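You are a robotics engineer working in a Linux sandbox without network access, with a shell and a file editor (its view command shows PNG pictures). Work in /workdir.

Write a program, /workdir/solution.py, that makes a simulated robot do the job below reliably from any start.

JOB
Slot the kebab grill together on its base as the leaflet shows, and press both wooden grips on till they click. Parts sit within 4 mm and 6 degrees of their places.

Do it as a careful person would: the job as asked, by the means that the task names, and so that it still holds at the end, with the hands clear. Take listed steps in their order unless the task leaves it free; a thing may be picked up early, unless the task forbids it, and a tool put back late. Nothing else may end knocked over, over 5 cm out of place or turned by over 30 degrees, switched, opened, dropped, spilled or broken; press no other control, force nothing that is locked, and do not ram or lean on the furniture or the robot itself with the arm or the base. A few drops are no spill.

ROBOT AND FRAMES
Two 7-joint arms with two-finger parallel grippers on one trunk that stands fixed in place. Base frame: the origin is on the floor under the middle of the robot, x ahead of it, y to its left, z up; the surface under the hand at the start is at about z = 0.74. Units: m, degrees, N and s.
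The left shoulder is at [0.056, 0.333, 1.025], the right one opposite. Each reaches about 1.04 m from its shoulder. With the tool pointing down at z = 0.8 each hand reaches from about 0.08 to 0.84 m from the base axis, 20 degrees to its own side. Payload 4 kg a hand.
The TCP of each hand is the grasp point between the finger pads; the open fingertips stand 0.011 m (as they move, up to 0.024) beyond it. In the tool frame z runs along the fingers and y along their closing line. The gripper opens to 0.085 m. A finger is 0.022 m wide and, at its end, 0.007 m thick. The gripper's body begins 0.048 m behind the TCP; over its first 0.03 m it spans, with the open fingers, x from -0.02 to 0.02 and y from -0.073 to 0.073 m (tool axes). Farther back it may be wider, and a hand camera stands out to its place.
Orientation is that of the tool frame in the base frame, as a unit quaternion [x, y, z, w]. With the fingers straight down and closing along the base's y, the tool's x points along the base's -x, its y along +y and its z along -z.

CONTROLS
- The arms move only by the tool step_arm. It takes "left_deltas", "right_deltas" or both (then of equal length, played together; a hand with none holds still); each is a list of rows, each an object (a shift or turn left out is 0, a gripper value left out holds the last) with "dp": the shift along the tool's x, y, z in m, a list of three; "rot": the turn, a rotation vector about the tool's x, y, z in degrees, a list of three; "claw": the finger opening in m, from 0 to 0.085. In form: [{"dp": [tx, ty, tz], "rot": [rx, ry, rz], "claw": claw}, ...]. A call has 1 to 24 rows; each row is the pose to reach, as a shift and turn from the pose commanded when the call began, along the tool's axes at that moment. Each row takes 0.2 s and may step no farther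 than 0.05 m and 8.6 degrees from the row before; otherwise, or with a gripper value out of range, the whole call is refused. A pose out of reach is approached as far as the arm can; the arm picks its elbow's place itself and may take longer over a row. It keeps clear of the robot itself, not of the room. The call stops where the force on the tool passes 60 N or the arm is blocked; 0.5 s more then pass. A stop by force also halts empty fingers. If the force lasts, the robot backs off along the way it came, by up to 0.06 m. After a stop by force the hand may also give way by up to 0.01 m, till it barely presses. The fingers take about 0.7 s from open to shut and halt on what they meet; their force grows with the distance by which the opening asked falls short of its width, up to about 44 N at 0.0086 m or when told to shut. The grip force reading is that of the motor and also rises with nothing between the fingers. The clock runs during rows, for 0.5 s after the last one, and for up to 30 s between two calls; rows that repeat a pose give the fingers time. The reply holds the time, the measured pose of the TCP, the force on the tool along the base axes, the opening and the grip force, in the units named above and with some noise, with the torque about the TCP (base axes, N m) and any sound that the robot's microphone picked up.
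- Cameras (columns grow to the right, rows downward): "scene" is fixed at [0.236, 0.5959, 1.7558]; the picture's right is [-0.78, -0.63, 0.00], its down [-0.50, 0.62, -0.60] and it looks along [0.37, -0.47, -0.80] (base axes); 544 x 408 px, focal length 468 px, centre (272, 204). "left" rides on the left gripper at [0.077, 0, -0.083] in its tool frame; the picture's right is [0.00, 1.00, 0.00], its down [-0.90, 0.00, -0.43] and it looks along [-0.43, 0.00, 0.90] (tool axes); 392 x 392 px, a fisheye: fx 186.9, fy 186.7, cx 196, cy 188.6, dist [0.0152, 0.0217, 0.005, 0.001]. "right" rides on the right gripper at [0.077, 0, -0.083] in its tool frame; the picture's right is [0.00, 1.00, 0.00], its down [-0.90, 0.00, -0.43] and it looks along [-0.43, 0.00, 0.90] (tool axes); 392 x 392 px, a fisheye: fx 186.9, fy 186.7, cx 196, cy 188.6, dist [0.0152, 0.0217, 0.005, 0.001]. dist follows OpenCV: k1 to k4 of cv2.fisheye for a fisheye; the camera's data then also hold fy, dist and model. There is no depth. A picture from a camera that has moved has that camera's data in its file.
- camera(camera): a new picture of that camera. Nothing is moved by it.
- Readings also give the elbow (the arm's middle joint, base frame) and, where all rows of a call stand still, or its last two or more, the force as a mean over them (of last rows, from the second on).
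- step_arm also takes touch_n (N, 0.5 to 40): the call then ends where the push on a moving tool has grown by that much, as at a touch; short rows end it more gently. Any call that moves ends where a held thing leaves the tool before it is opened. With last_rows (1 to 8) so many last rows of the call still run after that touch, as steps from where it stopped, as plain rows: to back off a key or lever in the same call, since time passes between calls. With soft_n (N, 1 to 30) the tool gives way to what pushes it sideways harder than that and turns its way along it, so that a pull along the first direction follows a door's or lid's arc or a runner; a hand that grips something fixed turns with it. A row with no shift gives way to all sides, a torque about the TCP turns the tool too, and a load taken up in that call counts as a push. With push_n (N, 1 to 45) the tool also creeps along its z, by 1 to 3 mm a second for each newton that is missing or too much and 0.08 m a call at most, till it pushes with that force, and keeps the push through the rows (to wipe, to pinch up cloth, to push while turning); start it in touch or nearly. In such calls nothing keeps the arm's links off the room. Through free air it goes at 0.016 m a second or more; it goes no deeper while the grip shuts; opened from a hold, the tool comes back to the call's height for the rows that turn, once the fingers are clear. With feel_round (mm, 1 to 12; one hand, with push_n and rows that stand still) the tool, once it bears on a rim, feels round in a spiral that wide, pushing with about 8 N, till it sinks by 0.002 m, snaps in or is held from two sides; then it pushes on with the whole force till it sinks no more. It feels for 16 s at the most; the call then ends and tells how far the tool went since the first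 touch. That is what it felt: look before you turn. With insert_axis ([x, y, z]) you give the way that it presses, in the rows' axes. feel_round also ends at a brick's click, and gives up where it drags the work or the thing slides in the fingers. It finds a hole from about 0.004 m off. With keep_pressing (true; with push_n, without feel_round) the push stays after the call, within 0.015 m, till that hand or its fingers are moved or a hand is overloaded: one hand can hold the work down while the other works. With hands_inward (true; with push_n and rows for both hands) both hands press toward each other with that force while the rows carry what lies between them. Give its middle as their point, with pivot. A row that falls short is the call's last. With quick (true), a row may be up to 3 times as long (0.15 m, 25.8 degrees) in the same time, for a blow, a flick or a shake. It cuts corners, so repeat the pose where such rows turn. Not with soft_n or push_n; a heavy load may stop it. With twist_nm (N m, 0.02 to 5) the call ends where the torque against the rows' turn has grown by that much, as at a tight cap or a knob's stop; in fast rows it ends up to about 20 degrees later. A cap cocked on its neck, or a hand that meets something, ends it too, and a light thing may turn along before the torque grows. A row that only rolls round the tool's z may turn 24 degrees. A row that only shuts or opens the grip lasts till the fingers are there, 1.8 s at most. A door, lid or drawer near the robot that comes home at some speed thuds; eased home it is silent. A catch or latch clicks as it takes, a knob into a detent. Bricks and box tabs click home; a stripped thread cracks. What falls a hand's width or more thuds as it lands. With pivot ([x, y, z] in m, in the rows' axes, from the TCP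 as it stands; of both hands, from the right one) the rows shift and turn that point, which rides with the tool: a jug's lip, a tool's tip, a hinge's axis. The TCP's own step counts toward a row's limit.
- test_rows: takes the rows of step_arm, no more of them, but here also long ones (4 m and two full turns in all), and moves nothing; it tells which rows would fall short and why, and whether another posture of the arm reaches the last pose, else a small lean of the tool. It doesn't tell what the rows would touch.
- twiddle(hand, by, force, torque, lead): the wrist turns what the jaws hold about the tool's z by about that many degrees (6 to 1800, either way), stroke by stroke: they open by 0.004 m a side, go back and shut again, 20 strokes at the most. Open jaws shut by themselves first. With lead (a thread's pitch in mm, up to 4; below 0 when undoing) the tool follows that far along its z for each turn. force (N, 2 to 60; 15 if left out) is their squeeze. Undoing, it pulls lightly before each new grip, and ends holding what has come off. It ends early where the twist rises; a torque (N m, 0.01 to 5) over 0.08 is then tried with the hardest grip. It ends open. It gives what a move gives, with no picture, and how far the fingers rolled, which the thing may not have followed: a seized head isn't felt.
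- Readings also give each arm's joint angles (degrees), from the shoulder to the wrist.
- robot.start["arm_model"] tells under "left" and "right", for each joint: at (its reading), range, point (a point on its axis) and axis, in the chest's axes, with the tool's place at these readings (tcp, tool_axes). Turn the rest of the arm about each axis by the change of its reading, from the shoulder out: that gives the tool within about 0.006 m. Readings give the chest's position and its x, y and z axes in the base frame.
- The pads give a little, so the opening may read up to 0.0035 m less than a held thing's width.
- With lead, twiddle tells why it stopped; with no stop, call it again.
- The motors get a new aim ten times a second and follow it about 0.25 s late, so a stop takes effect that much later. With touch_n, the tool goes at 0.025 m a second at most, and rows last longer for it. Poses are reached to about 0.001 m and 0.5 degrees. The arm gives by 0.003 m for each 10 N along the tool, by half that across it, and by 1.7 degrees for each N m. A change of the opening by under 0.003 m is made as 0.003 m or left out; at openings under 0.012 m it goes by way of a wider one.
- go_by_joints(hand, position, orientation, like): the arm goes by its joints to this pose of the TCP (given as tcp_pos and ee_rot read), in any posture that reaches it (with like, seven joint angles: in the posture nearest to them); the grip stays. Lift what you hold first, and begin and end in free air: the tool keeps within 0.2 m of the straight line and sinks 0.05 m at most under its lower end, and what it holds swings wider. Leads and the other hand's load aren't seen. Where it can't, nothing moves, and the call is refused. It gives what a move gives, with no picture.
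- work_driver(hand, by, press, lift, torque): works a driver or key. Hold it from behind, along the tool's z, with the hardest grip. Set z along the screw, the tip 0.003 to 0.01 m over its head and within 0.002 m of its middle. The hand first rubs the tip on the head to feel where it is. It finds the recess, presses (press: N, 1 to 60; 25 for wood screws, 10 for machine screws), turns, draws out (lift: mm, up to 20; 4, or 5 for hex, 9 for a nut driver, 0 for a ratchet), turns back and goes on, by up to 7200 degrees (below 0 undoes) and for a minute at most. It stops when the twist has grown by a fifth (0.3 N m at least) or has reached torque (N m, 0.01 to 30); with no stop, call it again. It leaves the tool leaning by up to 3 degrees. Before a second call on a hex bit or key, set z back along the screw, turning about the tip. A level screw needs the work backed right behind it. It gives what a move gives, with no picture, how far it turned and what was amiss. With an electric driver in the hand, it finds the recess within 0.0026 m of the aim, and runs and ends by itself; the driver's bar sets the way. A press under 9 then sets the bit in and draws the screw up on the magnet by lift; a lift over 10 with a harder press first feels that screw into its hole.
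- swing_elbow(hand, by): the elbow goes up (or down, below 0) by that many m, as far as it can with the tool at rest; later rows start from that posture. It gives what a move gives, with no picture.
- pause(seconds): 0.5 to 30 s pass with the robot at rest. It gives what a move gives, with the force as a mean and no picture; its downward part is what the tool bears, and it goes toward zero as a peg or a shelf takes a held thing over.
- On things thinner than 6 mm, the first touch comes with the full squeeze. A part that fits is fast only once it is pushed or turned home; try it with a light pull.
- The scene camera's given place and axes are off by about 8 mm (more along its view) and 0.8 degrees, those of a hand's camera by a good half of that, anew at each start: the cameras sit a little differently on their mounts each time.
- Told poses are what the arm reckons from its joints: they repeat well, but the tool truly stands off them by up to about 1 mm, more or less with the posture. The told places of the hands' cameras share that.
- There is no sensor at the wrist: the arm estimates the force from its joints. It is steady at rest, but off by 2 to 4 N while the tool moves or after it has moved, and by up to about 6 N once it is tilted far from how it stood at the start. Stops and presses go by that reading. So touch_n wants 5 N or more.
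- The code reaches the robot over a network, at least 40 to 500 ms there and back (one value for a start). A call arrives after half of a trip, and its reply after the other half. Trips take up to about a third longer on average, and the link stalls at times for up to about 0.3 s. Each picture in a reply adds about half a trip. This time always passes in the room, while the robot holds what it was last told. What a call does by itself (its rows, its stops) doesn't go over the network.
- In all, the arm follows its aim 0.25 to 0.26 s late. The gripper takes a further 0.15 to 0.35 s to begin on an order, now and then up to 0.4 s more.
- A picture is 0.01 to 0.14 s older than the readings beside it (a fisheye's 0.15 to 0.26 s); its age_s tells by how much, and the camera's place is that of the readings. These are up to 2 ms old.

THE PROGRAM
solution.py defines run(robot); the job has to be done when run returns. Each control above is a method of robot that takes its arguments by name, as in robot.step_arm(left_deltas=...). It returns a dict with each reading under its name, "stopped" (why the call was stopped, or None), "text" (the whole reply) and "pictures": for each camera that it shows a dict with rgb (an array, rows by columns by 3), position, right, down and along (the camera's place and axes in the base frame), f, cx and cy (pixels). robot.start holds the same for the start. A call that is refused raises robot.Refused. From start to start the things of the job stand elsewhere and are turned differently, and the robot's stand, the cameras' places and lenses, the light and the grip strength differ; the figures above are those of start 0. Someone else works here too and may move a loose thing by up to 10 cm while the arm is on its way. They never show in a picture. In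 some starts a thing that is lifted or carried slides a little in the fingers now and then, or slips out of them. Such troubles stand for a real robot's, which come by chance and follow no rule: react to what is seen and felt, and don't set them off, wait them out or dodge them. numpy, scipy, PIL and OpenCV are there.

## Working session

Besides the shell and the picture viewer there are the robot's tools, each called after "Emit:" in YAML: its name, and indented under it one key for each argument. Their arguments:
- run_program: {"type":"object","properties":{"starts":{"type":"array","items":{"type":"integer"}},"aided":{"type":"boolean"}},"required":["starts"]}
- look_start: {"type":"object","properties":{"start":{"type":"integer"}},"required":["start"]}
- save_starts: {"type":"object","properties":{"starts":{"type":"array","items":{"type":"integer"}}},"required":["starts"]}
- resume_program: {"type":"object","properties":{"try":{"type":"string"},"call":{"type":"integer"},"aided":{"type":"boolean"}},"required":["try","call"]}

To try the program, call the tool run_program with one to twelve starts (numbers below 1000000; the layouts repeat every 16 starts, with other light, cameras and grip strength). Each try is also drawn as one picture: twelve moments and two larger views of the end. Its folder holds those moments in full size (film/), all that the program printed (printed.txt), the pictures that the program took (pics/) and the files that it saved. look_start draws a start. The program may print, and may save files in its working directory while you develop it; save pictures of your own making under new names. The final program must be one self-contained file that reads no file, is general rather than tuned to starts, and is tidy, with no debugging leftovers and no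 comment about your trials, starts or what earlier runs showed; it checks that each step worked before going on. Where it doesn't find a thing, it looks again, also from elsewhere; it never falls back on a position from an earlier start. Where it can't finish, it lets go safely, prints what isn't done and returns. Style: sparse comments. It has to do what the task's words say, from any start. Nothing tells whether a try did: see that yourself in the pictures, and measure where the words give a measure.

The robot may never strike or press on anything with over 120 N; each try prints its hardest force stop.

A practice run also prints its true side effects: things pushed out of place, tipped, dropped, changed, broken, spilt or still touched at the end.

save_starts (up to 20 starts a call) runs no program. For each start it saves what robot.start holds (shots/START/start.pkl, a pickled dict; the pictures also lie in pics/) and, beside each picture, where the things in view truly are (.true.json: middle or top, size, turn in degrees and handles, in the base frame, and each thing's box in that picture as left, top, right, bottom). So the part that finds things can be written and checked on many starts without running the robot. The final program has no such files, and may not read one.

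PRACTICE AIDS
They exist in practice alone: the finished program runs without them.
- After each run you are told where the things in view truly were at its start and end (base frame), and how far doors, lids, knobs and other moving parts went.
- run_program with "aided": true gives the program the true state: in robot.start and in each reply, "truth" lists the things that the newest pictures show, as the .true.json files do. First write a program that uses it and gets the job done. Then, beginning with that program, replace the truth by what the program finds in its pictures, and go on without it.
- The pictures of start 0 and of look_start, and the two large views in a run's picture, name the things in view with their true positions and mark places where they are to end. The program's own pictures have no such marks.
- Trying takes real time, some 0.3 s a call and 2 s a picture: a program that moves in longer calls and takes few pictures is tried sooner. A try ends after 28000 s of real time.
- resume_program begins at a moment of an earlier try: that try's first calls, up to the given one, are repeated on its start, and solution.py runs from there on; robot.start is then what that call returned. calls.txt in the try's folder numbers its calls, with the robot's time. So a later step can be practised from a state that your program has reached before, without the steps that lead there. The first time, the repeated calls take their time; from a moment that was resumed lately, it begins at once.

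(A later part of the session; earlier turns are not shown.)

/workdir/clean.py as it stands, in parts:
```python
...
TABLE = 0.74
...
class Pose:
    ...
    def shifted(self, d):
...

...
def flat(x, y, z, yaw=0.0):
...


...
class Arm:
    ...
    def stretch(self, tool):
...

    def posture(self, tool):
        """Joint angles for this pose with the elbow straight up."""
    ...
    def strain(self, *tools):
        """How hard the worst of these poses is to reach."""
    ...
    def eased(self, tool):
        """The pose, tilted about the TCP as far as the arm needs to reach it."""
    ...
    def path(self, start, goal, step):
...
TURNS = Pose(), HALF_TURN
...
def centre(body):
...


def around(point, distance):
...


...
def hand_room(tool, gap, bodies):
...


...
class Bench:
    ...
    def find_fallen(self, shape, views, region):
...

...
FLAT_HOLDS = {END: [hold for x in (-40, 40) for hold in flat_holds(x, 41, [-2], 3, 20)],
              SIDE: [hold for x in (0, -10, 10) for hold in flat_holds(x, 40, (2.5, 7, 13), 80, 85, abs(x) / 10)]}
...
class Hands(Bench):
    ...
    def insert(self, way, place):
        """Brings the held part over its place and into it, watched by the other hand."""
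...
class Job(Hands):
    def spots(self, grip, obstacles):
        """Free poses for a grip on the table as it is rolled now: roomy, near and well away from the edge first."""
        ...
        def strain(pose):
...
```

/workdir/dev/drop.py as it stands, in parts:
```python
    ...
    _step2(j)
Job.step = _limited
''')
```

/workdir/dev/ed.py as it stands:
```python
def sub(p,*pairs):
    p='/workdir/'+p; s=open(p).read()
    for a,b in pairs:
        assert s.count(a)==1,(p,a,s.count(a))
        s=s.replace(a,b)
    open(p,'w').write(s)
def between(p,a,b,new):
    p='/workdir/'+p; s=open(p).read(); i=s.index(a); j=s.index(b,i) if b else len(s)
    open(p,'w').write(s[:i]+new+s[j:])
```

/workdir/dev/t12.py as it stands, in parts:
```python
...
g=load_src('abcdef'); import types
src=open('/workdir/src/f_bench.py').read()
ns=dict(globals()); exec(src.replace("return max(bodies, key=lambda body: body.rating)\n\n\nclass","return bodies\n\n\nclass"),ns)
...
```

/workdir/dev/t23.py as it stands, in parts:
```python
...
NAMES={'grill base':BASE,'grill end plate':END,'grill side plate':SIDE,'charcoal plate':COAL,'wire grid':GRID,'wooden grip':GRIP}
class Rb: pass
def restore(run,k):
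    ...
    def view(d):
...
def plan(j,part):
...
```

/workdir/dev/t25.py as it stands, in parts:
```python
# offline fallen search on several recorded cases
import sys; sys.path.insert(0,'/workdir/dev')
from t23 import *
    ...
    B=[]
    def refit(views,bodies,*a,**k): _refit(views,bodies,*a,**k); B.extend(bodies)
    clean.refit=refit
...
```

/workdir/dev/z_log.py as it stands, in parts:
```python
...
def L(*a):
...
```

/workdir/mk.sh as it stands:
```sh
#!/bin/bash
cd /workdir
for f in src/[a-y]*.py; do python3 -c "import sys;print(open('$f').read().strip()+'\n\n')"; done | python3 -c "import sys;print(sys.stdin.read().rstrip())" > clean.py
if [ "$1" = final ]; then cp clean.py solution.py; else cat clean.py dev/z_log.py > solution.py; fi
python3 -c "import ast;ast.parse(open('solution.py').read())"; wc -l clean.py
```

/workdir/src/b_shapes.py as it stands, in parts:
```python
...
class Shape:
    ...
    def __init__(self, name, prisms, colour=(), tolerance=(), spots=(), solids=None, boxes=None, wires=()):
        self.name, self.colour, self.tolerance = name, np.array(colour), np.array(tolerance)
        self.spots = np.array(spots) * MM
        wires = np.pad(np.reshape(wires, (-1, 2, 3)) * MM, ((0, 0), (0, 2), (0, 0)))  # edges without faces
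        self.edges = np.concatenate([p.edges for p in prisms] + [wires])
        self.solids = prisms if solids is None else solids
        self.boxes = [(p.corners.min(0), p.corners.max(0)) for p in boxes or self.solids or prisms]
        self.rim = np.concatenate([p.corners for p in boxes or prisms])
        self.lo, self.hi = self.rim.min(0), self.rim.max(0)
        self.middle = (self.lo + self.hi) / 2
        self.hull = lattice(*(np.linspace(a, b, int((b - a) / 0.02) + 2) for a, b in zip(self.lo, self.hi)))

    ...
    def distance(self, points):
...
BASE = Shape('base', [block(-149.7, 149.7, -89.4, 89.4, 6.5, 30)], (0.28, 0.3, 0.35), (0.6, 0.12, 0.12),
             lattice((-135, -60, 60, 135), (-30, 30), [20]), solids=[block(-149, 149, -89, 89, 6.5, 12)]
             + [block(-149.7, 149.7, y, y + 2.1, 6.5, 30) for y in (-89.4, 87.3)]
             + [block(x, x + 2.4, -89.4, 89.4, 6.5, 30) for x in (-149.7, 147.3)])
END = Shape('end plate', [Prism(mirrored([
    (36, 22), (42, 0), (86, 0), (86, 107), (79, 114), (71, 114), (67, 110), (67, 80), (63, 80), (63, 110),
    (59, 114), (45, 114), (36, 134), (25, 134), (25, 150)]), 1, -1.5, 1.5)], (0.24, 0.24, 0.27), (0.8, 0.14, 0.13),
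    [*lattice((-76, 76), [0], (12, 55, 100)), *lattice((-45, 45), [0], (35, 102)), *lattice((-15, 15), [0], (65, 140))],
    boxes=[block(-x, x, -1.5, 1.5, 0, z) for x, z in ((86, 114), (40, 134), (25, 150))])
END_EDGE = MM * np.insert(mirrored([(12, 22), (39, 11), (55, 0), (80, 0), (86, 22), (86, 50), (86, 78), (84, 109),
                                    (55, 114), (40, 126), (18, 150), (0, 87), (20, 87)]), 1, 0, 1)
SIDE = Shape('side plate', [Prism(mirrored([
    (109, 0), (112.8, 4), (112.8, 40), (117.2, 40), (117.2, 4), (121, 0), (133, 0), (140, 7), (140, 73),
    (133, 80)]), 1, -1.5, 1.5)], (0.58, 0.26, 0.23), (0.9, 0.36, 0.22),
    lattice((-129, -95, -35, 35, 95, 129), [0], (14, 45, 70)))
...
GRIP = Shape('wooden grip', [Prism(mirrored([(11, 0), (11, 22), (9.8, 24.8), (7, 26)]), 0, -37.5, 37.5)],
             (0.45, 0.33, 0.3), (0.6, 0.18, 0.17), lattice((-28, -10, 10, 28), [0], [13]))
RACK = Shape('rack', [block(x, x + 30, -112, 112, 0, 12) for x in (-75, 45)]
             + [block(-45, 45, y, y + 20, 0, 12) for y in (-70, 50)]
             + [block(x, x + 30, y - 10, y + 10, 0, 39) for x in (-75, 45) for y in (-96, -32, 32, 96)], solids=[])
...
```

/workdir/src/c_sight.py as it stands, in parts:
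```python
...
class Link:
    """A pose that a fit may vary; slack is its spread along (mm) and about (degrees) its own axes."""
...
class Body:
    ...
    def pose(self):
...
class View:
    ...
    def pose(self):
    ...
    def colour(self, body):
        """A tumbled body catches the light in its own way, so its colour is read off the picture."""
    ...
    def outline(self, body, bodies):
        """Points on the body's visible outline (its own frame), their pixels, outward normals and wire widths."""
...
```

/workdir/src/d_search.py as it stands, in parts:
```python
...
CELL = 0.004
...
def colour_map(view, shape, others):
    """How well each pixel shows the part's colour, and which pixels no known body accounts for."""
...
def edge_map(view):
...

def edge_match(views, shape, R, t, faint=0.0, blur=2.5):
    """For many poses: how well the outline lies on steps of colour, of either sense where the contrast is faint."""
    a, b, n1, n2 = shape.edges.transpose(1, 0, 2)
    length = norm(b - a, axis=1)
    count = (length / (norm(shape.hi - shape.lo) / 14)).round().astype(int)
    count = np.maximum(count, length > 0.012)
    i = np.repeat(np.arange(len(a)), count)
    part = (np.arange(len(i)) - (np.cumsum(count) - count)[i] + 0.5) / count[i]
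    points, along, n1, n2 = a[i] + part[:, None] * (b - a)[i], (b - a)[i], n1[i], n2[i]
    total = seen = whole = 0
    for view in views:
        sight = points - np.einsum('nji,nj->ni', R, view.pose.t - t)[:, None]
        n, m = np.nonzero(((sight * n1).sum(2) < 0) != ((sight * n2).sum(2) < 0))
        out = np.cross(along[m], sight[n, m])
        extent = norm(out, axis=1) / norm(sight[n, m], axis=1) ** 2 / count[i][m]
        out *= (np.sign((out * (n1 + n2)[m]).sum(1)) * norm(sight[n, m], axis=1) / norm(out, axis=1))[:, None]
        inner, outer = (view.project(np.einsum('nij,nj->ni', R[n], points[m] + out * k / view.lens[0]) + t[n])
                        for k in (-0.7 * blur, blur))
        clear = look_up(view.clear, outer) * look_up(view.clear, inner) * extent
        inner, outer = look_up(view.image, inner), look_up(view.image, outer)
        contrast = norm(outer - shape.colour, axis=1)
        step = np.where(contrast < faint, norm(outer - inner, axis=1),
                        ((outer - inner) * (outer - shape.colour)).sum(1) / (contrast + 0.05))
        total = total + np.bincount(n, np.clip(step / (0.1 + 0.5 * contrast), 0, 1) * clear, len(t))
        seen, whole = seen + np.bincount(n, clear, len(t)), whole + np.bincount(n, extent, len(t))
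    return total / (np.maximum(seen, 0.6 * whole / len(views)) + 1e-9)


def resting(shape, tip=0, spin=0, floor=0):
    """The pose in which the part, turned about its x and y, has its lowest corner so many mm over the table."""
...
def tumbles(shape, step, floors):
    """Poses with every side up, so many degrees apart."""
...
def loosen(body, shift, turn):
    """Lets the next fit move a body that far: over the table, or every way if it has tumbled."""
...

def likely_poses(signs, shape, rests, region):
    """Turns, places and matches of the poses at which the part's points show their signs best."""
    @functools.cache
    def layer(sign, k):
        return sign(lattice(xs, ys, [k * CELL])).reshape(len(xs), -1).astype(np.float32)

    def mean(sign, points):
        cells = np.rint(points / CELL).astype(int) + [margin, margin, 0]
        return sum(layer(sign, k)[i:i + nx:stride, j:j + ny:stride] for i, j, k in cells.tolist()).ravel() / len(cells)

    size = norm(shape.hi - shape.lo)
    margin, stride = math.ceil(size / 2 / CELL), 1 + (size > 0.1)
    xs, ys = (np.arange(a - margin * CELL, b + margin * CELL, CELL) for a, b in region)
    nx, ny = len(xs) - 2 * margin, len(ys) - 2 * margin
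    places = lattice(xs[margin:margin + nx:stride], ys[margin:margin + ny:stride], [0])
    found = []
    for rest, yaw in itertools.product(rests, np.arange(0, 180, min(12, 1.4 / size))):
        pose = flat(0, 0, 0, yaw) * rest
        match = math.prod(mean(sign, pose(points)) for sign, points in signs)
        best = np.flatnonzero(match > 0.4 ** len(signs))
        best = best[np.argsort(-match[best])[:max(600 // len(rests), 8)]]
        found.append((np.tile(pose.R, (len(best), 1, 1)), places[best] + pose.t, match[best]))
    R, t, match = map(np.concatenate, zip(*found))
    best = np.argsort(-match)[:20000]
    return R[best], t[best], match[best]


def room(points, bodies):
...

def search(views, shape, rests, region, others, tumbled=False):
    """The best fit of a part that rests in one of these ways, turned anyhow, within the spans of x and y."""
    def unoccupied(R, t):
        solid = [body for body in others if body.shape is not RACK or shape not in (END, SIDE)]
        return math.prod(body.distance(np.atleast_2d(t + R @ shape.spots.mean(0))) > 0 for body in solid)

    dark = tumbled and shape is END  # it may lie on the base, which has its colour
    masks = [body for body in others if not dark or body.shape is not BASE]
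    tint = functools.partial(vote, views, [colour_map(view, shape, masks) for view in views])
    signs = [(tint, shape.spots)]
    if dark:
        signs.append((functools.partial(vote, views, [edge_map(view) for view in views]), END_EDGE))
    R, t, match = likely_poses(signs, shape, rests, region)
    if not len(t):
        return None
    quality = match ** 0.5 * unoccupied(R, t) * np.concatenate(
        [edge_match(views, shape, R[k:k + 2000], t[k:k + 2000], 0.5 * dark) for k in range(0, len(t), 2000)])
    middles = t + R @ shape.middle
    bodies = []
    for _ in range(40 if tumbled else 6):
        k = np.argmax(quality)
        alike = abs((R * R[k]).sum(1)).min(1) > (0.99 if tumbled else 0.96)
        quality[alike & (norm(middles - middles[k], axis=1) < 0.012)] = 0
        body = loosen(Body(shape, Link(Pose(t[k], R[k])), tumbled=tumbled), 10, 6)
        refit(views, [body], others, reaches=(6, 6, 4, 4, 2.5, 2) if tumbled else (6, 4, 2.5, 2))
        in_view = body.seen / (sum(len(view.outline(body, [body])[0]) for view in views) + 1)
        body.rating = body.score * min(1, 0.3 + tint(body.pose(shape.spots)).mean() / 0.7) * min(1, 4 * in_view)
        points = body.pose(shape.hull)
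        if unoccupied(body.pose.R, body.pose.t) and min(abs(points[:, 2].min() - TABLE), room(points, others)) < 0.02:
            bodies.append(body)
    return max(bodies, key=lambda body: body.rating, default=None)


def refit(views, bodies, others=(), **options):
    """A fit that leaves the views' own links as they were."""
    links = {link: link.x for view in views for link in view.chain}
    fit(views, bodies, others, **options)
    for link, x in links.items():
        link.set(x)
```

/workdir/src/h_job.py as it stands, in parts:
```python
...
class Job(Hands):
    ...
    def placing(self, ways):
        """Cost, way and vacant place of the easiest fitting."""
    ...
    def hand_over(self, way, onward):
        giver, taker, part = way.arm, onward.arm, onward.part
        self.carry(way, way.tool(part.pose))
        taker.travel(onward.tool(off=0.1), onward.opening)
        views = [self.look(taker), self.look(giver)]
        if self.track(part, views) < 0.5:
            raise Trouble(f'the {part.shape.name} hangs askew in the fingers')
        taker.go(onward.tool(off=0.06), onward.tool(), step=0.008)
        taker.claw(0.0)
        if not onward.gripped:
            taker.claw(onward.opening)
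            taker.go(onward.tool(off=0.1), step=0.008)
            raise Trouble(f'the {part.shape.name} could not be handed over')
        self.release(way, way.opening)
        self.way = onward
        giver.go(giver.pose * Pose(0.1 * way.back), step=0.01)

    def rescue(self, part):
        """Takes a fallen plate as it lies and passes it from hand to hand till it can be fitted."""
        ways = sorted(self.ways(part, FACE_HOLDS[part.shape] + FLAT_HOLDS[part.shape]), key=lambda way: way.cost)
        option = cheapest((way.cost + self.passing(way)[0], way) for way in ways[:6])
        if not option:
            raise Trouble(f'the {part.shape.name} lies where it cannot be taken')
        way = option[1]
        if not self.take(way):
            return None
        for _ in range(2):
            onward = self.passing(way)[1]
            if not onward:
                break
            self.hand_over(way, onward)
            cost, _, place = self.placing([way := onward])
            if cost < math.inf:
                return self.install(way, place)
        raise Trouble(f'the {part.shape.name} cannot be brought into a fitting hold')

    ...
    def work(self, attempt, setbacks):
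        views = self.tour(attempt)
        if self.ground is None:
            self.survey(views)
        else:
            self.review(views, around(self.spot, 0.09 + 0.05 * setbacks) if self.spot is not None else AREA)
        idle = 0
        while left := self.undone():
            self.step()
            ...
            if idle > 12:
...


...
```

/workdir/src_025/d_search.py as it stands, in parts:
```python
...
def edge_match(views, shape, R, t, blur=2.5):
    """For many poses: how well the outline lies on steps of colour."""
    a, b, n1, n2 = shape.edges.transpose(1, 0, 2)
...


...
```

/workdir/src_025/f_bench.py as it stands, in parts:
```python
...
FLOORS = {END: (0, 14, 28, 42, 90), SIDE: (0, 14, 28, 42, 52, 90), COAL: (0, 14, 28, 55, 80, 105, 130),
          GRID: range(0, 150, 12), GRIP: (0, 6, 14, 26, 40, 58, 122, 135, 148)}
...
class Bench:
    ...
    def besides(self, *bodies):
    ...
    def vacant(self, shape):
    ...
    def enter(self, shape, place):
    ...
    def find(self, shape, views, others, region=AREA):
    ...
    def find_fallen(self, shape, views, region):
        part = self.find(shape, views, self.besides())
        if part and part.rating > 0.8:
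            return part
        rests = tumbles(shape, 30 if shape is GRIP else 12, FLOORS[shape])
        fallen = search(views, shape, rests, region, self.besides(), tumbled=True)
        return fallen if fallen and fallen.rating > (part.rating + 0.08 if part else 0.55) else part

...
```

```bash
cd /workdir && cat > /tmp/e1.py <<'EOF'
import sys; sys.path.insert(0,'/workdir/dev')
from ed import *
between('src/d_search.py','def search','def refit','''def search(views, shape, rests, region, others, tumbled=False):
    """The best fit of a part that rests in one of these ways, turned anyhow, within the spans of x and y."""
    def possible(R, t):
        """Which poses are not inside another body, and rest on the table or over something that can bear them."""
        middle, lowest = t + R @ shape.spots.mean(0), t[:, 2] + (R[:, 2] @ shape.rim.T).min(1)
        solid = [body for body in others if body.shape is not RACK or shape not in (END, SIDE)]
        under = np.column_stack([middle[:, :2], lowest])
        borne = np.any([lowest < TABLE + 0.02] + [body.distance(under) < shape.size / 4 for body in others], 0)
        return borne * math.prod(body.distance(middle) > 0 for body in solid)

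    dark = tumbled and shape is END  # it may lie on the base, which has its colour
    masks = [body for body in others if not dark or body.shape is not BASE]
    tint = functools.partial(vote, views, [colour_map(view, shape, masks) for view in views])
    signs = [(tint, shape.spots)]
    if dark:
        signs.append((functools.partial(vote, views, [edge_map(view) for view in views]), END_EDGE))
    R, t, match = likely_poses(signs, shape, rests, region, possible)
    if not len(t):
        return None
    quality = match ** 0.5 * np.concatenate(
        [edge_match(views, shape, R[k:k + 2000], t[k:k + 2000], tumbled) for k in range(0, len(t), 2000)])
    middles = t + R @ shape.middle
    bodies = []
    for _ in range(40 if tumbled else 6):
        k = np.argmax(quality)
        alike = abs((R * R[k]).sum(1)).min(1) > (0.99 if tumbled else 0.96)
        quality[alike & (norm(middles - middles[k], axis=1) < 0.012)] = 0
        body = loosen(Body(shape, Link(Pose(t[k], R[k])), tumbled=tumbled), 10, 6)
        refit(views, [body], others, reaches=(6, 6, 4, 4, 2.5, 2) if tumbled else (6, 4, 2.5, 2))
        whole = [len(view.outline(body, [body])[0]) for view in views]
        in_view = min(1, 4 * body.seen / (sum(whole) + 1), 1 if not tumbled else sum(whole) / (2 * max(whole) + 1))
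        body.rating = body.score * min(1, 0.3 + tint(body.pose(shape.spots)).mean() / 0.7) * in_view
        points = body.pose(shape.hull)
        touches = min(abs(points[:, 2].min() - TABLE), room(points, others)) < 0.02
        if touches and possible(body.pose.R[None], body.pose.t[None])[0]:
            bodies.append(body)
    return max(bodies, key=lambda body: body.rating, default=None)


''')
sub('src/d_search.py',("def likely_poses(signs, shape, rests, region):","def likely_poses(signs, shape, rests, region, possible):"),
("""    size = norm(shape.hi - shape.lo)
    margin, stride = math.ceil(size / 2 / CELL), 1 + (size > 0.1)""","""    margin, stride = math.ceil(shape.size / 2 / CELL), 1 + (shape.size > 0.1)"""),
("min(12, 1.4 / size)","min(12, 1.4 / shape.size)"),
("best = np.argsort(-match)[:20000]","best = np.argsort(-match * possible(R, t))[:20000]"),
("return R[best], t[best], match[best]","return R[best], t[best], match[best] * possible(R[best], t[best])"),
("(norm(shape.hi - shape.lo) / 14)","(shape.size / 14)"),
("def edge_match(views, shape, R, t, faint=0.0, blur=2.5):","def edge_match(views, shape, R, t, tumbled=False, blur=2.5):"),
("on steps of colour, of either sense where the contrast is faint.","on steps of colour."),
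("np.where(contrast < faint, norm","np.where(tumbled & (contrast < 0.5), norm"),
("0.6 * whole / len(views))","(2 if tumbled else 0.6) * whole / len(views))"))
sub('src/b_shapes.py',("self.middle = (self.lo + self.hi) / 2","self.middle, self.size = (self.lo + self.hi) / 2, norm(self.hi - self.lo)"))
sub('src/f_bench.py',("""        rests = tumbles(shape, 30 if shape is GRIP else 12, FLOORS[shape])
""","""        rests = tumbles(shape, 30 if shape is GRIP else 12, FLOORS[shape])
        region = np.clip(region, self.ground.min(0).T - [[0.04], [0.1]], self.ground.max(0).T + 0.2)
"""),("part = self.find(shape, views, self.besides())\n        if part and part.rating > 0.8:","part = self.find(shape, views, self.besides())\n        if part and part.rating > 0.8:"))
EOF
python3 /tmp/e1.py && ./mk.sh && export OMP_NUM_THREADS=1; python3 dev/t25.py "[('026_start20',30,END),('026_start20',48,END),('021_start20',10,END),('026_start20',10,END)]" & python3 dev/t25.py "[('026_start20',38,END),('019_start10',10,END),('019_start20',18,END)]"; wait; grep -n ' tour \|SETBACK' runs/019_start22/log.txt | cut -c1-150
```

```text
1653 clean.py
026_start20 38 [0.564, -0.079, 0.769] 87 -> (array([-0.6,  0.1,  1.1]), 88, 0.89, 0.89, 601, 750) 25s
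    true at ranks [0, 1, 2, 3, 4, 6, 8, 20, 25, 38] best false [([0.41, 0.04, 0.83], 0.56, 236, 400, 0, 0.75, 0.0), ([0.4, 0.03, 0.83], 0.52, 160, 355, 23, 0.74, 0.0)]
026_start20 30 [0.564, -0.079, 0.769] 87 -> (array([-1. ,  0.5,  1.8]), 87, 0.92, 0.92, 573, 708) 26s
    true at ranks [0, 1, 2, 3, 4, 5, 6, 7, 8, 10, 11, 12] best false [([0.48, 0.0, 0.82], 0.46, 208, 414, 109, 0.74, 0.0), ([0.48, 0.0, 0.82], 0.44, 218, 408, 110, 0.74, 0.0)]
019_start10 10 [0.707, 0.235, 0.761] 75 -> (array([0.1, 1.1, 1.2]), 75, 0.92, 0.92, 446, 592) 25s
    true at ranks [0, 1, 2, 3, 4, 5, 9, 12, 24, 30] best false [([0.59, 0.04, 0.82], 0.59, 367, 549, 37, 0.73, 0.0), ([0.59, 0.03, 0.81], 0.57, 338, 534, 35, 0.73, 0.0)]
026_start20 48 [0.564, -0.079, 0.769] 87 -> (array([-0.8,  0.3,  1.4]), 87, 0.92, 0.92, 549, 699) 25s
    true at ranks [0, 1, 2, 3, 4, 5, 7, 10, 13, 14, 19, 36] best false [([0.47, -0.01, 0.82], 0.45, 187, 280, 108, 0.73, 0.0), ([0.45, 0.05, 0.8], 0.41, 102, 190, 29, 0.73, 0.0)]
021_start20 10 [0.584, -0.013, 0.772] 80 -> (array([ 0.2, -0.2,  1.1]), 80, 0.85, 0.85, 478, 763) 24s
    true at ranks [0, 1, 2, 3, 5, 7, 8, 9, 10, 19, 22, 23] best false [([0.41, 0.04, 0.83], 0.57, 237, 365, 0, 0.75, 0.0), ([0.58, -0.01, 0.78], 0.54, 498, 774, 83, 0.77, 0.003)]
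019_start20 18 [0.686, 0.174, 0.762] 85 -> (array([0.2, 0.6, 1.5]), 85, 0.91, 0.91, 517, 669) 25s
    true at ranks [0, 1, 2, 3, 4, 5, 6, 7, 8, 9, 11, 14] best false [([0.64, 0.05, 0.82], 0.46, 293, 532, 118, 0.73, 0.0), ([0.64, 0.05, 0.81], 0.45, 258, 495, 35, 0.75, 0.0)]
026_start20 10 [0.718, 0.241, 0.748] 95 -> (array([0.7, 0.5, 1.3]), 95, 0.92, 0.92, 491, 580) 23s
    true at ranks [0, 1, 2, 3, 4, 5, 7, 8, 15, 21] best false [([0.64, 0.06, 0.82], 0.46, 353, 527, 40, 0.74, 0.0), ([0.65, 0.03, 0.8], 0.44, 281, 468, 33, 0.73, 0.0)]
1: 132.3  tour 0
56: 405.6  SETBACK Trouble('the part slipped out of the fingers') [('grill base', [0.627, 0.114, 0.758], -90.0, 0), (' end plate', [0.682, 0.44, 0.827
58: 521.0  tour 21
195:1472.3  SETBACK Trouble('the part slipped out of the fingers') [('grill base', [0.627, 0.114, 0.758], -90.0, 0), (' end plate', [0.626, -0.001, 0.
197:1600.0  tour 95
239:1823.3  SETBACK Trouble('the wooden grip is not to be seen') [('grill base', [0.627, 0.114, 0.758], -90.0, 0), (' end plate', [0.626, -0.001, 0.82
241:1949.2  tour 115
255:1949.2  SETBACK Trouble('no grip is in reach') [('grill base', [0.627, 0.114, 0.758], -90.0, 0), (' end plate', [0.626, -0.001, 0.827], -90.0, 0),
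257:2079.8  tour 123
270:2079.8  SETBACK Trouble('the wooden grip is not to be seen') [('grill base', [0.627, 0.114, 0.758], -90.0, 0), (' end plate', [0.626, -0.001, 0.82
272:2202.6  tour 131
286:2202.6  SETBACK Trouble('no grip is in reach') [('grill base', [0.627, 0.114, 0.758], -90.0, 0), (' end plate', [0.626, -0.001, 0.827], -90.0, 0),
288:2316.9  tour 139
302:2316.9  SETBACK Trouble('no grip is in reach') [('grill base', [0.627, 0.114, 0.758], -90.0, 0), (' end plate', [0.626, -0.001, 0.827], -90.0, 0),
304:2434.9  tour 147
318:2434.9  SETBACK Trouble('no grip is in reach') [('grill base', [0.627, 0.114, 0.758], -90.0, 0), (' end plate', [0.626, -0.001, 0.827], -90.0, 0),
```

```bash
cd /workdir && cat > dev/t26.py <<'EOF'
import sys; sys.path.insert(0,'/workdir/dev')
from t23 import *
np.set_printoptions(legacy='1.25')
run,k,shape=sys.argv[1],int(sys.argv[2]),eval(sys.argv[3])
j,S,view=restore(run,k); V=[view(d) for d in S[k:k+8]]
j.loose=[b for b in j.loose if not b.tumbled]
T={tuple(t['centre']):t for d in S[k:k+8] for t in d['truth'] if NAMES.get(t['name']) is shape}
T=[t for t in T.values() if all(norm(centre(b)-t['centre'])>0.01 for b in j.besides() if b.shape is shape)][0]
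p=j.find_fallen(shape,V,around(T['centre'],0.05)); print(centre(p),'\n',p.pose.R)
for h in FLAT_HOLDS[shape]:
    for turn in TURNS:
        tool=p.pose*turn*h.tool
        if tool.R[2,2]<0: print(tool.t,tool.R[:,2].round(2),'head %.0f'%tool.yaw,[('%.3f'%norm(a.stretch(tool)),'%.1f'%a.strain(tool,tool.shifted(.025*Z)),a.posture(a.eased(tool))[5:].round()) for a in j.arms[:1]],'room %.3f'%hand_room(tool,h.opening,j.besides()))
EOF
export OMP_NUM_THREADS=1; python3 dev/t26.py 019_start10 10 END;  python3 dev/mont.py runs/019_start10/shots.pkl "[10,12,13]" 3 1.4 0.6
```

```text
[0.707 0.236 0.762] 
 [[ 0.414 -0.234 -0.88 ]
 [ 0.91   0.106  0.4  ]
 [-0.001 -0.966  0.257]]
[0.76  0.256 0.779] [-0.23  0.11 -0.97] head -114 [('0.781', 'inf', array([ 87., 107.]))] room 0.072
[0.757 0.249 0.781] [-0.12  0.34 -0.93] head -118 [('0.758', 'inf', array([ 88., 102.]))] room 0.060
[0.764 0.263 0.781] [-0.33 -0.13 -0.93] head -111 [('0.808', 'inf', array([ 86., 110.]))] room 0.075
[0.753 0.241 0.781] [ 0.    0.55 -0.84] head -123 [('0.739', 'inf', array([89., 96.]))] room 0.026
[0.767 0.271 0.781] [-0.41 -0.36 -0.84] head -106 [('0.836', 'inf', array([ 87., 113.]))] room 0.079
[0.76  0.256 0.779] [-0.23  0.11 -0.97] head 66 [('0.781', 'inf', array([ 87., -73.]))] room 0.072
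[0.764 0.263 0.781] [-0.33 -0.13 -0.93] head 69 [('0.808', 'inf', array([ 86., -70.]))] room 0.075
[0.757 0.249 0.781] [-0.12  0.34 -0.93] head 62 [('0.758', 'inf', array([ 88., -78.]))] room 0.072
[0.767 0.271 0.781] [-0.41 -0.36 -0.84] head 74 [('0.836', 'inf', array([ 87., -67.]))] room 0.079
[0.753 0.241 0.781] [ 0.    0.55 -0.84] head 57 [('0.739', 'inf', array([ 89., -84.]))] room 0.071
[0.727 0.183 0.779] [-0.23  0.11 -0.97] head -114 [('0.763', 'inf', array([ 91., 101.]))] room 0.040
[0.724 0.176 0.781] [-0.12  0.34 -0.93] head -118 [('0.748', 'inf', array([91., 96.]))] room 0.036
[0.73  0.19  0.781] [-0.33 -0.13 -0.93] head -111 [('0.781', 'inf', array([ 90., 105.]))] room 0.042
[0.72  0.168 0.781] [ 0.    0.55 -0.84] head -123 [('0.738', 'inf', array([93., 90.]))] room 0.027
[0.734 0.198 0.781] [-0.41 -0.36 -0.84] head -106 [('0.801', 'inf', array([ 91., 108.]))] room 0.047
[0.727 0.183 0.779] [-0.23  0.11 -0.97] head 66 [('0.763', 'inf', array([ 91., -79.]))] room 0.040
[0.73  0.19  0.781] [-0.33 -0.13 -0.93] head 69 [('0.781', 'inf', array([ 90., -75.]))] room 0.042
[0.724 0.176 0.781] [-0.12  0.34 -0.93] head 62 [('0.748', 'inf', array([ 91., -84.]))] room 0.036
[0.734 0.198 0.781] [-0.41 -0.36 -0.84] head 74 [('0.801', 'inf', array([ 91., -72.]))] room 0.047
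[0.72  0.168 0.781] [ 0.    0.55 -0.84] head 57 [('0.738', 'inf', array([ 93., -90.]))] room 0.027
```

View /workdir/v/m.png

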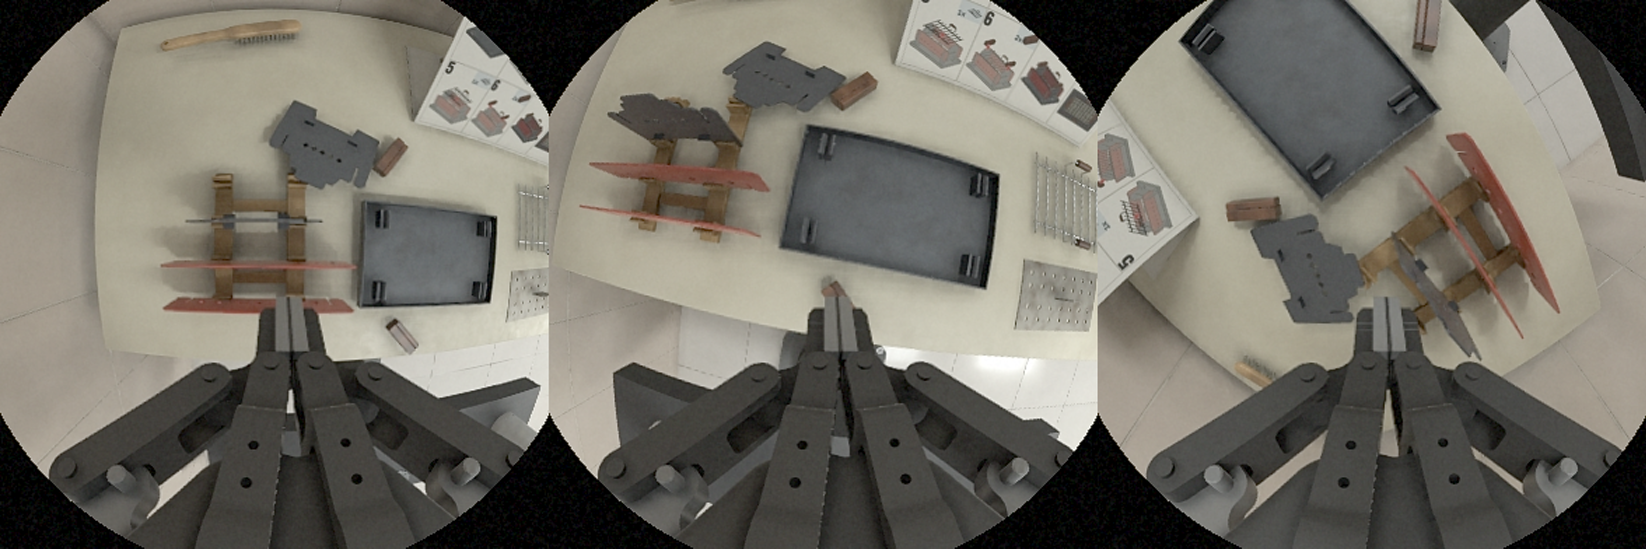

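```bash
cd /workdir && cat > /tmp/e1.py <<'EOF'
import sys; sys.path.insert(0,'/workdir/dev')
from ed import *
sub('src/h_job.py',("""            cost, _, place = self.placing([way := onward])
""","""            way = onward
            way.origin = way.tool(flat(*centre(part)[:2], TABLE + 0.03, way.part.pose.yaw))
            cost, _, place = self.placing([way])
"""),("0.09 + 0.05 * setbacks","0.14 + 0.04 * setbacks"))
sub('src/f_bench.py',("(part.rating + 0.08 if part else 0.55)","(part.rating + 0.08 if part else 0.6)"))
EOF
python3 /tmp/e1.py && ./mk.sh && cat > dev/t27.py <<'EOF'
import sys; sys.path.insert(0,'/workdir/dev')
from t23 import *
np.set_printoptions(legacy='1.25')
j,S,view=restore('027_start20',17)
j.enter(END,j.vacant(END)[0]) if j.vacant(END) else 0
for yaw in (0,90,200):
    p=Body(SIDE,Link(flat(0.55,0.5,0,yaw)*resting(SIDE,90)),tumbled=True); j.loose.append(p); plan(j,p); j.loose.remove(p)
EOF
export OMP_NUM_THREADS=1; python3 dev/t27.py
```

```text
1655 clean.py
direct inf
3 ways
left w80 c2.1 [0.    0.011 0.04 ] [ 0. -1. -0.] cam [1. 0. 0.] lean 0 pass 7.7 (array([0.48 , 0.05 , 0.957]), 'leans 40 53', array([ 10.,  26.,   0., 104., -51.,  55.,  22.]), array([  28.,   18.,    0.,  130.,   62.,  -31., -109.]), array([-0.049,  0.   ,  0.064]))
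left w80 c3.1 [-0.01   0.011  0.04 ] [ 0. -1. -0.] cam [1. 0. 0.] lean 0 pass 7.1 (array([ 0.48 , -0.1  ,  0.957]), 'leans 40 50', array([ 29.,  30.,   0.,  96., -52.,  45.,   7.]), array([ -3.,  33.,   0.,  98., -56.,  67.,  35.]), array([0.045, 0.   , 0.064]))
left w80 c3.1 [0.01  0.011 0.04 ] [ 0. -1. -0.] cam [1. 0. 0.] lean 0 pass 7.0 (array([ 0.48 , -0.1  ,  0.957]), 'leans 40 51', array([ 28.,  32.,   0.,  92., -51.,  47.,   6.]), array([ -4.,  17.,   0., 129., -76.,  51.,  58.]), array([-0.048,  0.   ,  0.064]))
5s
direct inf
6 ways
left w80 c2.1 [-0.     0.011  0.04 ] [ 0. -1. -0.] cam [1. 0. 0.] lean 0 pass 7.7 (array([0.48 , 0.05 , 0.957]), 'leans 40 53', array([ 10.,  26.,   0., 104., -51.,  55.,  22.]), array([  28.,   18.,    0.,  130.,   62.,  -31., -109.]), array([-0.049,  0.   ,  0.064]))
left w80 c2.1 [-0.     0.011  0.04 ] [ 0. -1. -0.] cam [-1.  0. -0.] lean 0 pass 7.8 (array([ 0.58 , -0.1  ,  0.967]), 'leans 65 32', array([ 25.,  36.,   0., 112.,  52., -41.,  62.]), array([  5.,  25.,   0.,  95., -38.,  56.,  41.]), array([-0.049,  0.   ,  0.064]))
left w80 c3.1 [-0.01   0.011  0.04 ] [ 0. -1. -0.] cam [1. 0. 0.] lean 0 pass 7.1 (array([ 0.58 , -0.1  ,  0.957]), 'leans 40 50', array([ 24.,  41.,   0.,  76., -46.,  55.,   1.]), array([ -3.,  44.,   0.,  76., -53.,  73.,  25.]), array([0.045, 0.   , 0.064]))
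left w80 c3.1 [-0.01   0.011  0.04 ] [ 0. -1. -0.] cam [-1.  0. -0.] lean 0 pass 7.5 (array([ 0.48, -0.1 ,  1.01]), 'leans 40 60', array([ 55.,  20.,   0., 103.,  40.,  25.,  79.]), array([  -4.,   38.,    0.,   83.,  -55.,   89., -118.]), array([ 0.046, -0.   ,  0.064]))
left w80 c3.1 [0.01  0.011 0.04 ] [ 0. -1. -0.] cam [1. 0. 0.] lean 0 pass 7.0 (array([ 0.48 , -0.1  ,  0.957]), 'leans 40 51', array([ 28.,  32.,   0.,  92., -51.,  47.,   6.]), array([ -4.,  17.,   0., 129., -76.,  51.,  58.]), array([-0.048,  0.   ,  0.064]))
left w80 c3.1 [0.01  0.011 0.04 ] [ 0. -1. -0.] cam [-1.  0. -0.] lean 0 pass 7.1 (array([ 0.58 , -0.1  ,  0.967]), 'leans 65 28', array([ 24.,  36.,   0., 110.,  54., -41.,  61.]), array([  6.,  28.,   0.,  87., -31.,  65.,  35.]), array([-0.048,  0.   ,  0.064]))
9s
direct inf
3 ways
left w80 c2.1 [-0.     0.011  0.04 ] [ 0. -1. -0.] cam [-1.  0. -0.] lean 0 pass 7.8 (array([ 0.58 , -0.1  ,  0.967]), 'leans 65 32', array([ 25.,  36.,   0., 112.,  52., -41.,  62.]), array([  5.,  25.,   0.,  95., -38.,  56.,  41.]), array([-0.049,  0.   ,  0.064]))
left w80 c3.1 [-0.01   0.011  0.04 ] [ 0. -1. -0.] cam [-1.  0. -0.] lean 0 pass 7.5 (array([ 0.48, -0.1 ,  1.01]), 'leans 40 60', array([ 55.,  20.,   0., 103.,  40.,  25.,  79.]), array([  -4.,   38.,    0.,   83.,  -55.,   89., -118.]), array([ 0.046, -0.   ,  0.064]))
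left w80 c3.1 [0.01  0.011 0.04 ] [ 0. -1. -0.] cam [-1.  0. -0.] lean 0 pass 7.1 (array([ 0.58 , -0.1  ,  0.967]), 'leans 65 28', array([ 24.,  36.,   0., 110.,  54., -41.,  61.]), array([  6.,  28.,   0.,  87., -31.,  65.,  35.]), array([-0.048,  0.   ,  0.064]))
5s
```

```bash
cd /workdir && python3 - <<'EOF'
import sys; sys.path.insert(0,'/workdir/dev')
from ed import *
sub('dev/drop.py',("Job.step = _limited\n","""Job.step = _limited
_w3 = Job.work
def _few(j, attempt, setbacks):
    if setbacks > 2: L('GIVEUP'); raise SystemError('giveup')
    _w3(j, attempt, setbacks)
Job.work = _few
"""))
EOF
python3 dev/drop.py "{'end plate':1,'side plate':1}" 4 1
```

```text
1655 clean.py
```

Emit:
run_program:
  starts: [0,1,2,3,5,7,8,12]
  aided: true

```text
start 0: the program ran to its end; ended at 2010 s after 903 calls; force stops 0; side effects: mangal side1 is still touched; picture: runs/028_start0/film.png
truly, at the start (base frame, m): grill base middle [0.721, 0.007, 0.758], turned 177.0 degrees; grill end plate middle [0.682, 0.34, 0.827], turned 0.0 degrees; grill end plate middle [0.746, 0.34, 0.827], turned 0.0 degrees; grill side plate middle [0.554, 0.34, 0.792], turned -90.0 degrees; grill side plate middle [0.618, 0.34, 0.792], turned -90.0 degrees; charcoal plate middle [0.571, -0.324, 0.761], turned 73.0 degrees; wire grid middle [0.78, -0.256, 0.759], turned 90.0 degrees; wooden grip middle [0.494, 0.004, 0.751], turned 159.0 degrees; wooden grip middle [0.505, -0.113, 0.751], turned 96.0 degrees
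truly, at the end (base frame, m): grill base middle [0.614, 0.026, 0.758], turned 177.0 degrees; grill end plate middle [0.729, 0.021, 0.827], turned 177.0 degrees; grill end plate middle [0.499, 0.034, 0.827], turned 177.0 degrees; grill side plate middle [0.617, 0.091, 0.832], turned 177.0 degrees; grill side plate middle [0.312, -0.567, 1.005], turned -29.0 degrees; charcoal plate middle [0.571, -0.324, 0.761], turned 73.0 degrees; wire grid middle [0.78, -0.256, 0.759], turned 90.0 degrees; wooden grip middle [0.675, 0.175, 0.751], turned 90.0 degrees; wooden grip middle [0.625, -0.152, 0.751], turned -30.0 degrees
Setback: dropped on purpose
Setback: the end plate is not to be seen
Setback: dropped on purpose
Setback: the side plate does not go in
Setback: the side plate is not to be seen
Setback: the side plate is not to be seen
Setback: the side plate is not to be seen
SystemError: giveup

start 1: the program ran to its end; ended at 1475 s after 794 calls; force stops 0; side effects: none; picture: runs/028_start1/film.png
truly, at the start (base frame, m): grill base middle [0.555, 0.038, 0.758], turned -90.0 degrees; grill end plate middle [0.532, 0.39, 0.827], turned 0.0 degrees; grill end plate middle [0.596, 0.39, 0.827], turned 0.0 degrees; grill side plate middle [0.404, 0.39, 0.792], turned -90.0 degrees; grill side plate middle [0.468, 0.39, 0.792], turned -90.0 degrees; charcoal plate middle [0.397, -0.285, 0.761], turned -105.0 degrees; wire grid middle [0.606, -0.283, 0.759], turned -100.0 degrees; wooden grip middle [0.403, 0.025, 0.751], turned -98.0 degrees; wooden grip middle [0.329, -0.006, 0.751], turned -4.0 degrees
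truly, at the end (base frame, m): grill base middle [0.553, 0.043, 0.758], turned -90.0 degrees; grill end plate middle [0.547, 0.158, 0.836], turned -90.0 degrees; grill end plate middle [0.547, -0.072, 0.836], turned -90.0 degrees; grill side plate middle [0.611, 0.042, 0.834], turned -90.0 degrees; grill side plate middle [0.484, 0.043, 0.848], turned -90.0 degrees; charcoal plate middle [0.397, -0.285, 0.761], turned -105.0 degrees; wire grid middle [0.606, -0.283, 0.759], turned -100.0 degrees; wooden grip middle [0.403, 0.025, 0.751], turned -98.0 degrees; wooden grip middle [0.329, -0.006, 0.751], turned -4.0 degrees
Setback: dropped on purpose
Setback: dropped on purpose
Setback: the right arm was held up: None
Setback: the end plate is out of reach
Setback: the end plate is not to be seen
Setback: the part slipped out of the fingers
SystemError: giveup

start 2: the program ran to its end; ended at 1197 s after 732 calls; force stops 0; side effects: none; picture: runs/028_start2/film.png
truly, at the start (base frame, m): grill base middle [0.663, -0.05, 0.758], turned -96.0 degrees; grill end plate middle [0.682, 0.29, 0.827], turned 0.0 degrees; grill end plate middle [0.746, 0.29, 0.827], turned 0.0 degrees; grill side plate middle [0.554, 0.29, 0.792], turned -90.0 degrees; grill side plate middle [0.618, 0.29, 0.792], turned -90.0 degrees; charcoal plate middle [0.528, -0.351, 0.761], turned -98.0 degrees; wire grid middle [0.735, -0.42, 0.759], turned -74.0 degrees; wooden grip middle [0.822, -0.063, 0.751], turned 139.0 degrees; wooden grip middle [0.516, -0.154, 0.751], turned -3.0 degrees
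truly, at the end (base frame, m): grill base middle [0.663, -0.051, 0.758], turned -96.0 degrees; grill end plate middle [0.65, -0.165, 0.827], turned 84.0 degrees; grill end plate middle [0.676, 0.063, 0.827], turned 84.0 degrees; grill side plate middle [0.727, -0.058, 0.832], turned -96.0 degrees; grill side plate middle [0.6, -0.044, 0.832], turned 83.0 degrees; charcoal plate middle [0.528, -0.351, 0.761], turned -98.0 degrees; wire grid middle [0.735, -0.42, 0.759], turned -74.0 degrees; wooden grip middle [0.524, 0.026, 0.751], turned 90.0 degrees; wooden grip middle [0.675, -0.25, 0.751], turned -90.0 degrees
Setback: the part slipped out of the fingers
Setback: dropped on purpose
Setback: dropped on purpose
SystemError: enough

start 3: the program ran to its end; ended at 1746 s after 937 calls; force stops 0; side effects: none; picture: runs/028_start3/film.png
truly, at the start (base frame, m): grill base middle [0.719, -0.021, 0.758], turned -90.0 degrees; grill end plate middle [0.682, 0.29, 0.827], turned 0.0 degrees; grill end plate middle [0.746, 0.29, 0.827], turned 0.0 degrees; grill side plate middle [0.554, 0.29, 0.792], turned -90.0 degrees; grill side plate middle [0.618, 0.29, 0.792], turned -90.0 degrees; charcoal plate middle [0.53, -0.312, 0.761], turned -83.0 degrees; wire grid middle [0.747, -0.417, 0.759], turned 116.0 degrees; wooden grip middle [0.484, 0.25, 0.751], turned -13.0 degrees; wooden grip middle [0.563, -0.066, 0.751], turned 47.0 degrees
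truly, at the end (base frame, m): grill base middle [0.639, -0.012, 0.758], turned -92.0 degrees; grill end plate middle [0.642, 0.103, 0.827], turned -92.0 degrees; grill end plate middle [0.635, -0.127, 0.827], turned 88.0 degrees; grill side plate middle [0.574, -0.01, 0.832], turned -92.0 degrees; grill side plate middle [0.702, -0.014, 0.832], turned -92.0 degrees; charcoal plate middle [0.53, -0.312, 0.761], turned -83.0 degrees; wire grid middle [0.747, -0.417, 0.759], turned 116.0 degrees; wooden grip middle [0.484, 0.25, 0.751], turned -13.0 degrees; wooden grip middle [0.675, -0.25, 0.751], turned -90.0 degrees
Setback: dropped on purpose
Setback: the part slipped out of the fingers
Setback: the end plate is not to be seen
Setback: dropped on purpose
Setback: the left arm was held up: None
Setback: the left arm was held up: None
SystemError: enough

start 5: the program ran to its end; ended at 1145 s after 664 calls; force stops 0; side effects: none; picture: runs/028_start5/film.png
truly, at the start (base frame, m): grill base middle [0.58, 0.068, 0.758], turned 85.0 degrees; grill end plate middle [0.582, 0.39, 0.827], turned 0.0 degrees; grill end plate middle [0.646, 0.39, 0.827], turned 0.0 degrees; grill side plate middle [0.454, 0.39, 0.792], turned -90.0 degrees; grill side plate middle [0.518, 0.39, 0.792], turned -90.0 degrees; charcoal plate middle [0.434, -0.257, 0.761], turned -97.0 degrees; wire grid middle [0.673, -0.372, 0.759], turned 5.0 degrees; wooden grip middle [0.377, 0.199, 0.751], turned -132.0 degrees; wooden grip middle [0.43, 0.107, 0.751], turned -167.0 degrees
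truly, at the end (base frame, m): grill base middle [0.581, 0.068, 0.758], turned 85.0 degrees; grill end plate middle [0.592, 0.18, 0.827], turned 85.0 degrees; grill end plate middle [0.571, -0.046, 0.827], turned -95.0 degrees; grill side plate middle [0.485, 0.251, 0.76], turned 174.0 degrees; grill side plate middle [0.518, 0.399, 0.793], turned -90.0 degrees; charcoal plate middle [0.434, -0.257, 0.761], turned -97.0 degrees; wire grid middle [0.673, -0.372, 0.759], turned 5.0 degrees; wooden grip middle [0.377, 0.199, 0.751], turned -132.0 degrees; wooden grip middle [0.43, 0.107, 0.751], turned -167.0 degrees
Setback: dropped on purpose
Setback: dropped on purpose
Setback: the side plate does not go in
Setback: the side plate lies where it cannot be taken
SystemError: giveup

start 7: the program ran to its end; ended at 841 s after 526 calls; force stops 0; side effects: none; picture: runs/028_start7/film.png
truly, at the start (base frame, m): grill base middle [0.597, -0.117, 0.758], turned 77.0 degrees; grill end plate middle [0.532, 0.24, 0.827], turned 0.0 degrees; grill end plate middle [0.596, 0.24, 0.827], turned 0.0 degrees; grill side plate middle [0.404, 0.24, 0.792], turned -90.0 degrees; grill side plate middle [0.468, 0.24, 0.792], turned -90.0 degrees; charcoal plate middle [0.39, -0.418, 0.761], turned -90.0 degrees; wire grid middle [0.602, -0.475, 0.759], turned -165.0 degrees; wooden grip middle [0.4, -0.097, 0.751], turned -50.0 degrees; wooden grip middle [0.401, -0.215, 0.751], turned -70.0 degrees
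truly, at the end (base frame, m): grill base middle [0.597, -0.117, 0.758], turned 77.0 degrees; grill end plate middle [0.571, -0.229, 0.827], turned -103.0 degrees; grill end plate middle [0.623, -0.005, 0.827], turned -103.0 degrees; grill side plate middle [0.659, -0.132, 0.832], turned -103.0 degrees; grill side plate middle [0.535, -0.102, 0.832], turned 77.0 degrees; charcoal plate middle [0.39, -0.418, 0.761], turned -90.0 degrees; wire grid middle [0.602, -0.475, 0.759], turned -165.0 degrees; wooden grip middle [0.4, -0.097, 0.751], turned -50.0 degrees; wooden grip middle [0.401, -0.215, 0.751], turned -70.0 degrees
Setback: dropped on purpose
Setback: dropped on purpose
SystemError: enough

start 8: the program ran to its end; ended at 1309 s after 801 calls; force stops 0; side effects: none; picture: runs/028_start8/film.png
truly, at the start (base frame, m): grill base middle [0.567, 0.119, 0.758], turned 172.0 degrees; grill end plate middle [0.582, 0.39, 0.827], turned 0.0 degrees; grill end plate middle [0.646, 0.39, 0.827], turned 0.0 degrees; grill side plate middle [0.454, 0.39, 0.792], turned -90.0 degrees; grill side plate middle [0.518, 0.39, 0.792], turned -90.0 degrees; charcoal plate middle [0.427, -0.238, 0.761], turned -81.0 degrees; wire grid middle [0.669, -0.271, 0.759], turned -77.0 degrees; wooden grip middle [0.629, -0.082, 0.751], turned 145.0 degrees; wooden grip middle [0.484, -0.061, 0.751], turned -124.0 degrees
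truly, at the end (base frame, m): grill base middle [0.567, 0.119, 0.758], turned 173.0 degrees; grill end plate middle [0.452, 0.133, 0.827], turned -7.0 degrees; grill end plate middle [0.68, 0.103, 0.827], turned 173.0 degrees; grill side plate middle [0.574, 0.181, 0.832], turned 173.0 degrees; grill side plate middle [0.552, 0.23, 0.78], turned 179.0 degrees; charcoal plate middle [0.427, -0.238, 0.761], turned -81.0 degrees; wire grid middle [0.669, -0.271, 0.759], turned -77.0 degrees; wooden grip middle [0.629, -0.082, 0.751], turned 145.0 degrees; wooden grip middle [0.484, -0.061, 0.751], turned -124.0 degrees
Setback: dropped on purpose
Setback: the end plate hangs askew in the fingers
Setback: dropped on purpose
Setback: the side plate does not go in
Setback: the right arm was held up: None
SystemError: giveup

start 12: the program ran to its end; ended at 976 s after 513 calls; force stops 0; side effects: none; picture: runs/028_start12/film.png
truly, at the start (base frame, m): grill base middle [0.597, -0.008, 0.758], turned -163.0 degrees; grill end plate middle [0.582, 0.29, 0.827], turned 0.0 degrees; grill end plate middle [0.646, 0.29, 0.827], turned 0.0 degrees; grill side plate middle [0.454, 0.29, 0.792], turned -90.0 degrees; grill side plate middle [0.518, 0.29, 0.792], turned -90.0 degrees; charcoal plate middle [0.442, -0.353, 0.761], turned 86.0 degrees; wire grid middle [0.641, -0.297, 0.759], turned -78.0 degrees; wooden grip middle [0.39, 0.128, 0.751], turned 177.0 degrees; wooden grip middle [0.373, -0.128, 0.751], turned -142.0 degrees; leaflet middle [0.903, -0.289, 0.873], turned -91.0 degrees
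truly, at the end (base frame, m): grill base middle [0.571, -0.021, 0.758], turned -163.0 degrees; grill end plate middle [0.679, 0.013, 0.827], turned -163.0 degrees; grill end plate middle [0.459, -0.056, 0.827], turned -163.0 degrees; grill side plate middle [0.406, 0.187, 0.748], turned -75.0 degrees; grill side plate middle [0.518, 0.29, 0.792], turned -90.0 degrees; charcoal plate middle [0.442, -0.353, 0.761], turned 86.0 degrees; wire grid middle [0.641, -0.297, 0.759], turned -78.0 degrees; wooden grip middle [0.352, 0.128, 0.751], turned -176.0 degrees; wooden grip middle [0.373, -0.128, 0.751], turned -142.0 degrees
Setback: dropped on purpose
Setback: dropped on purpose
Setback: the side plate lies where it cannot be taken
Setback: the side plate lies where it cannot be taken
SystemError: giveup
```

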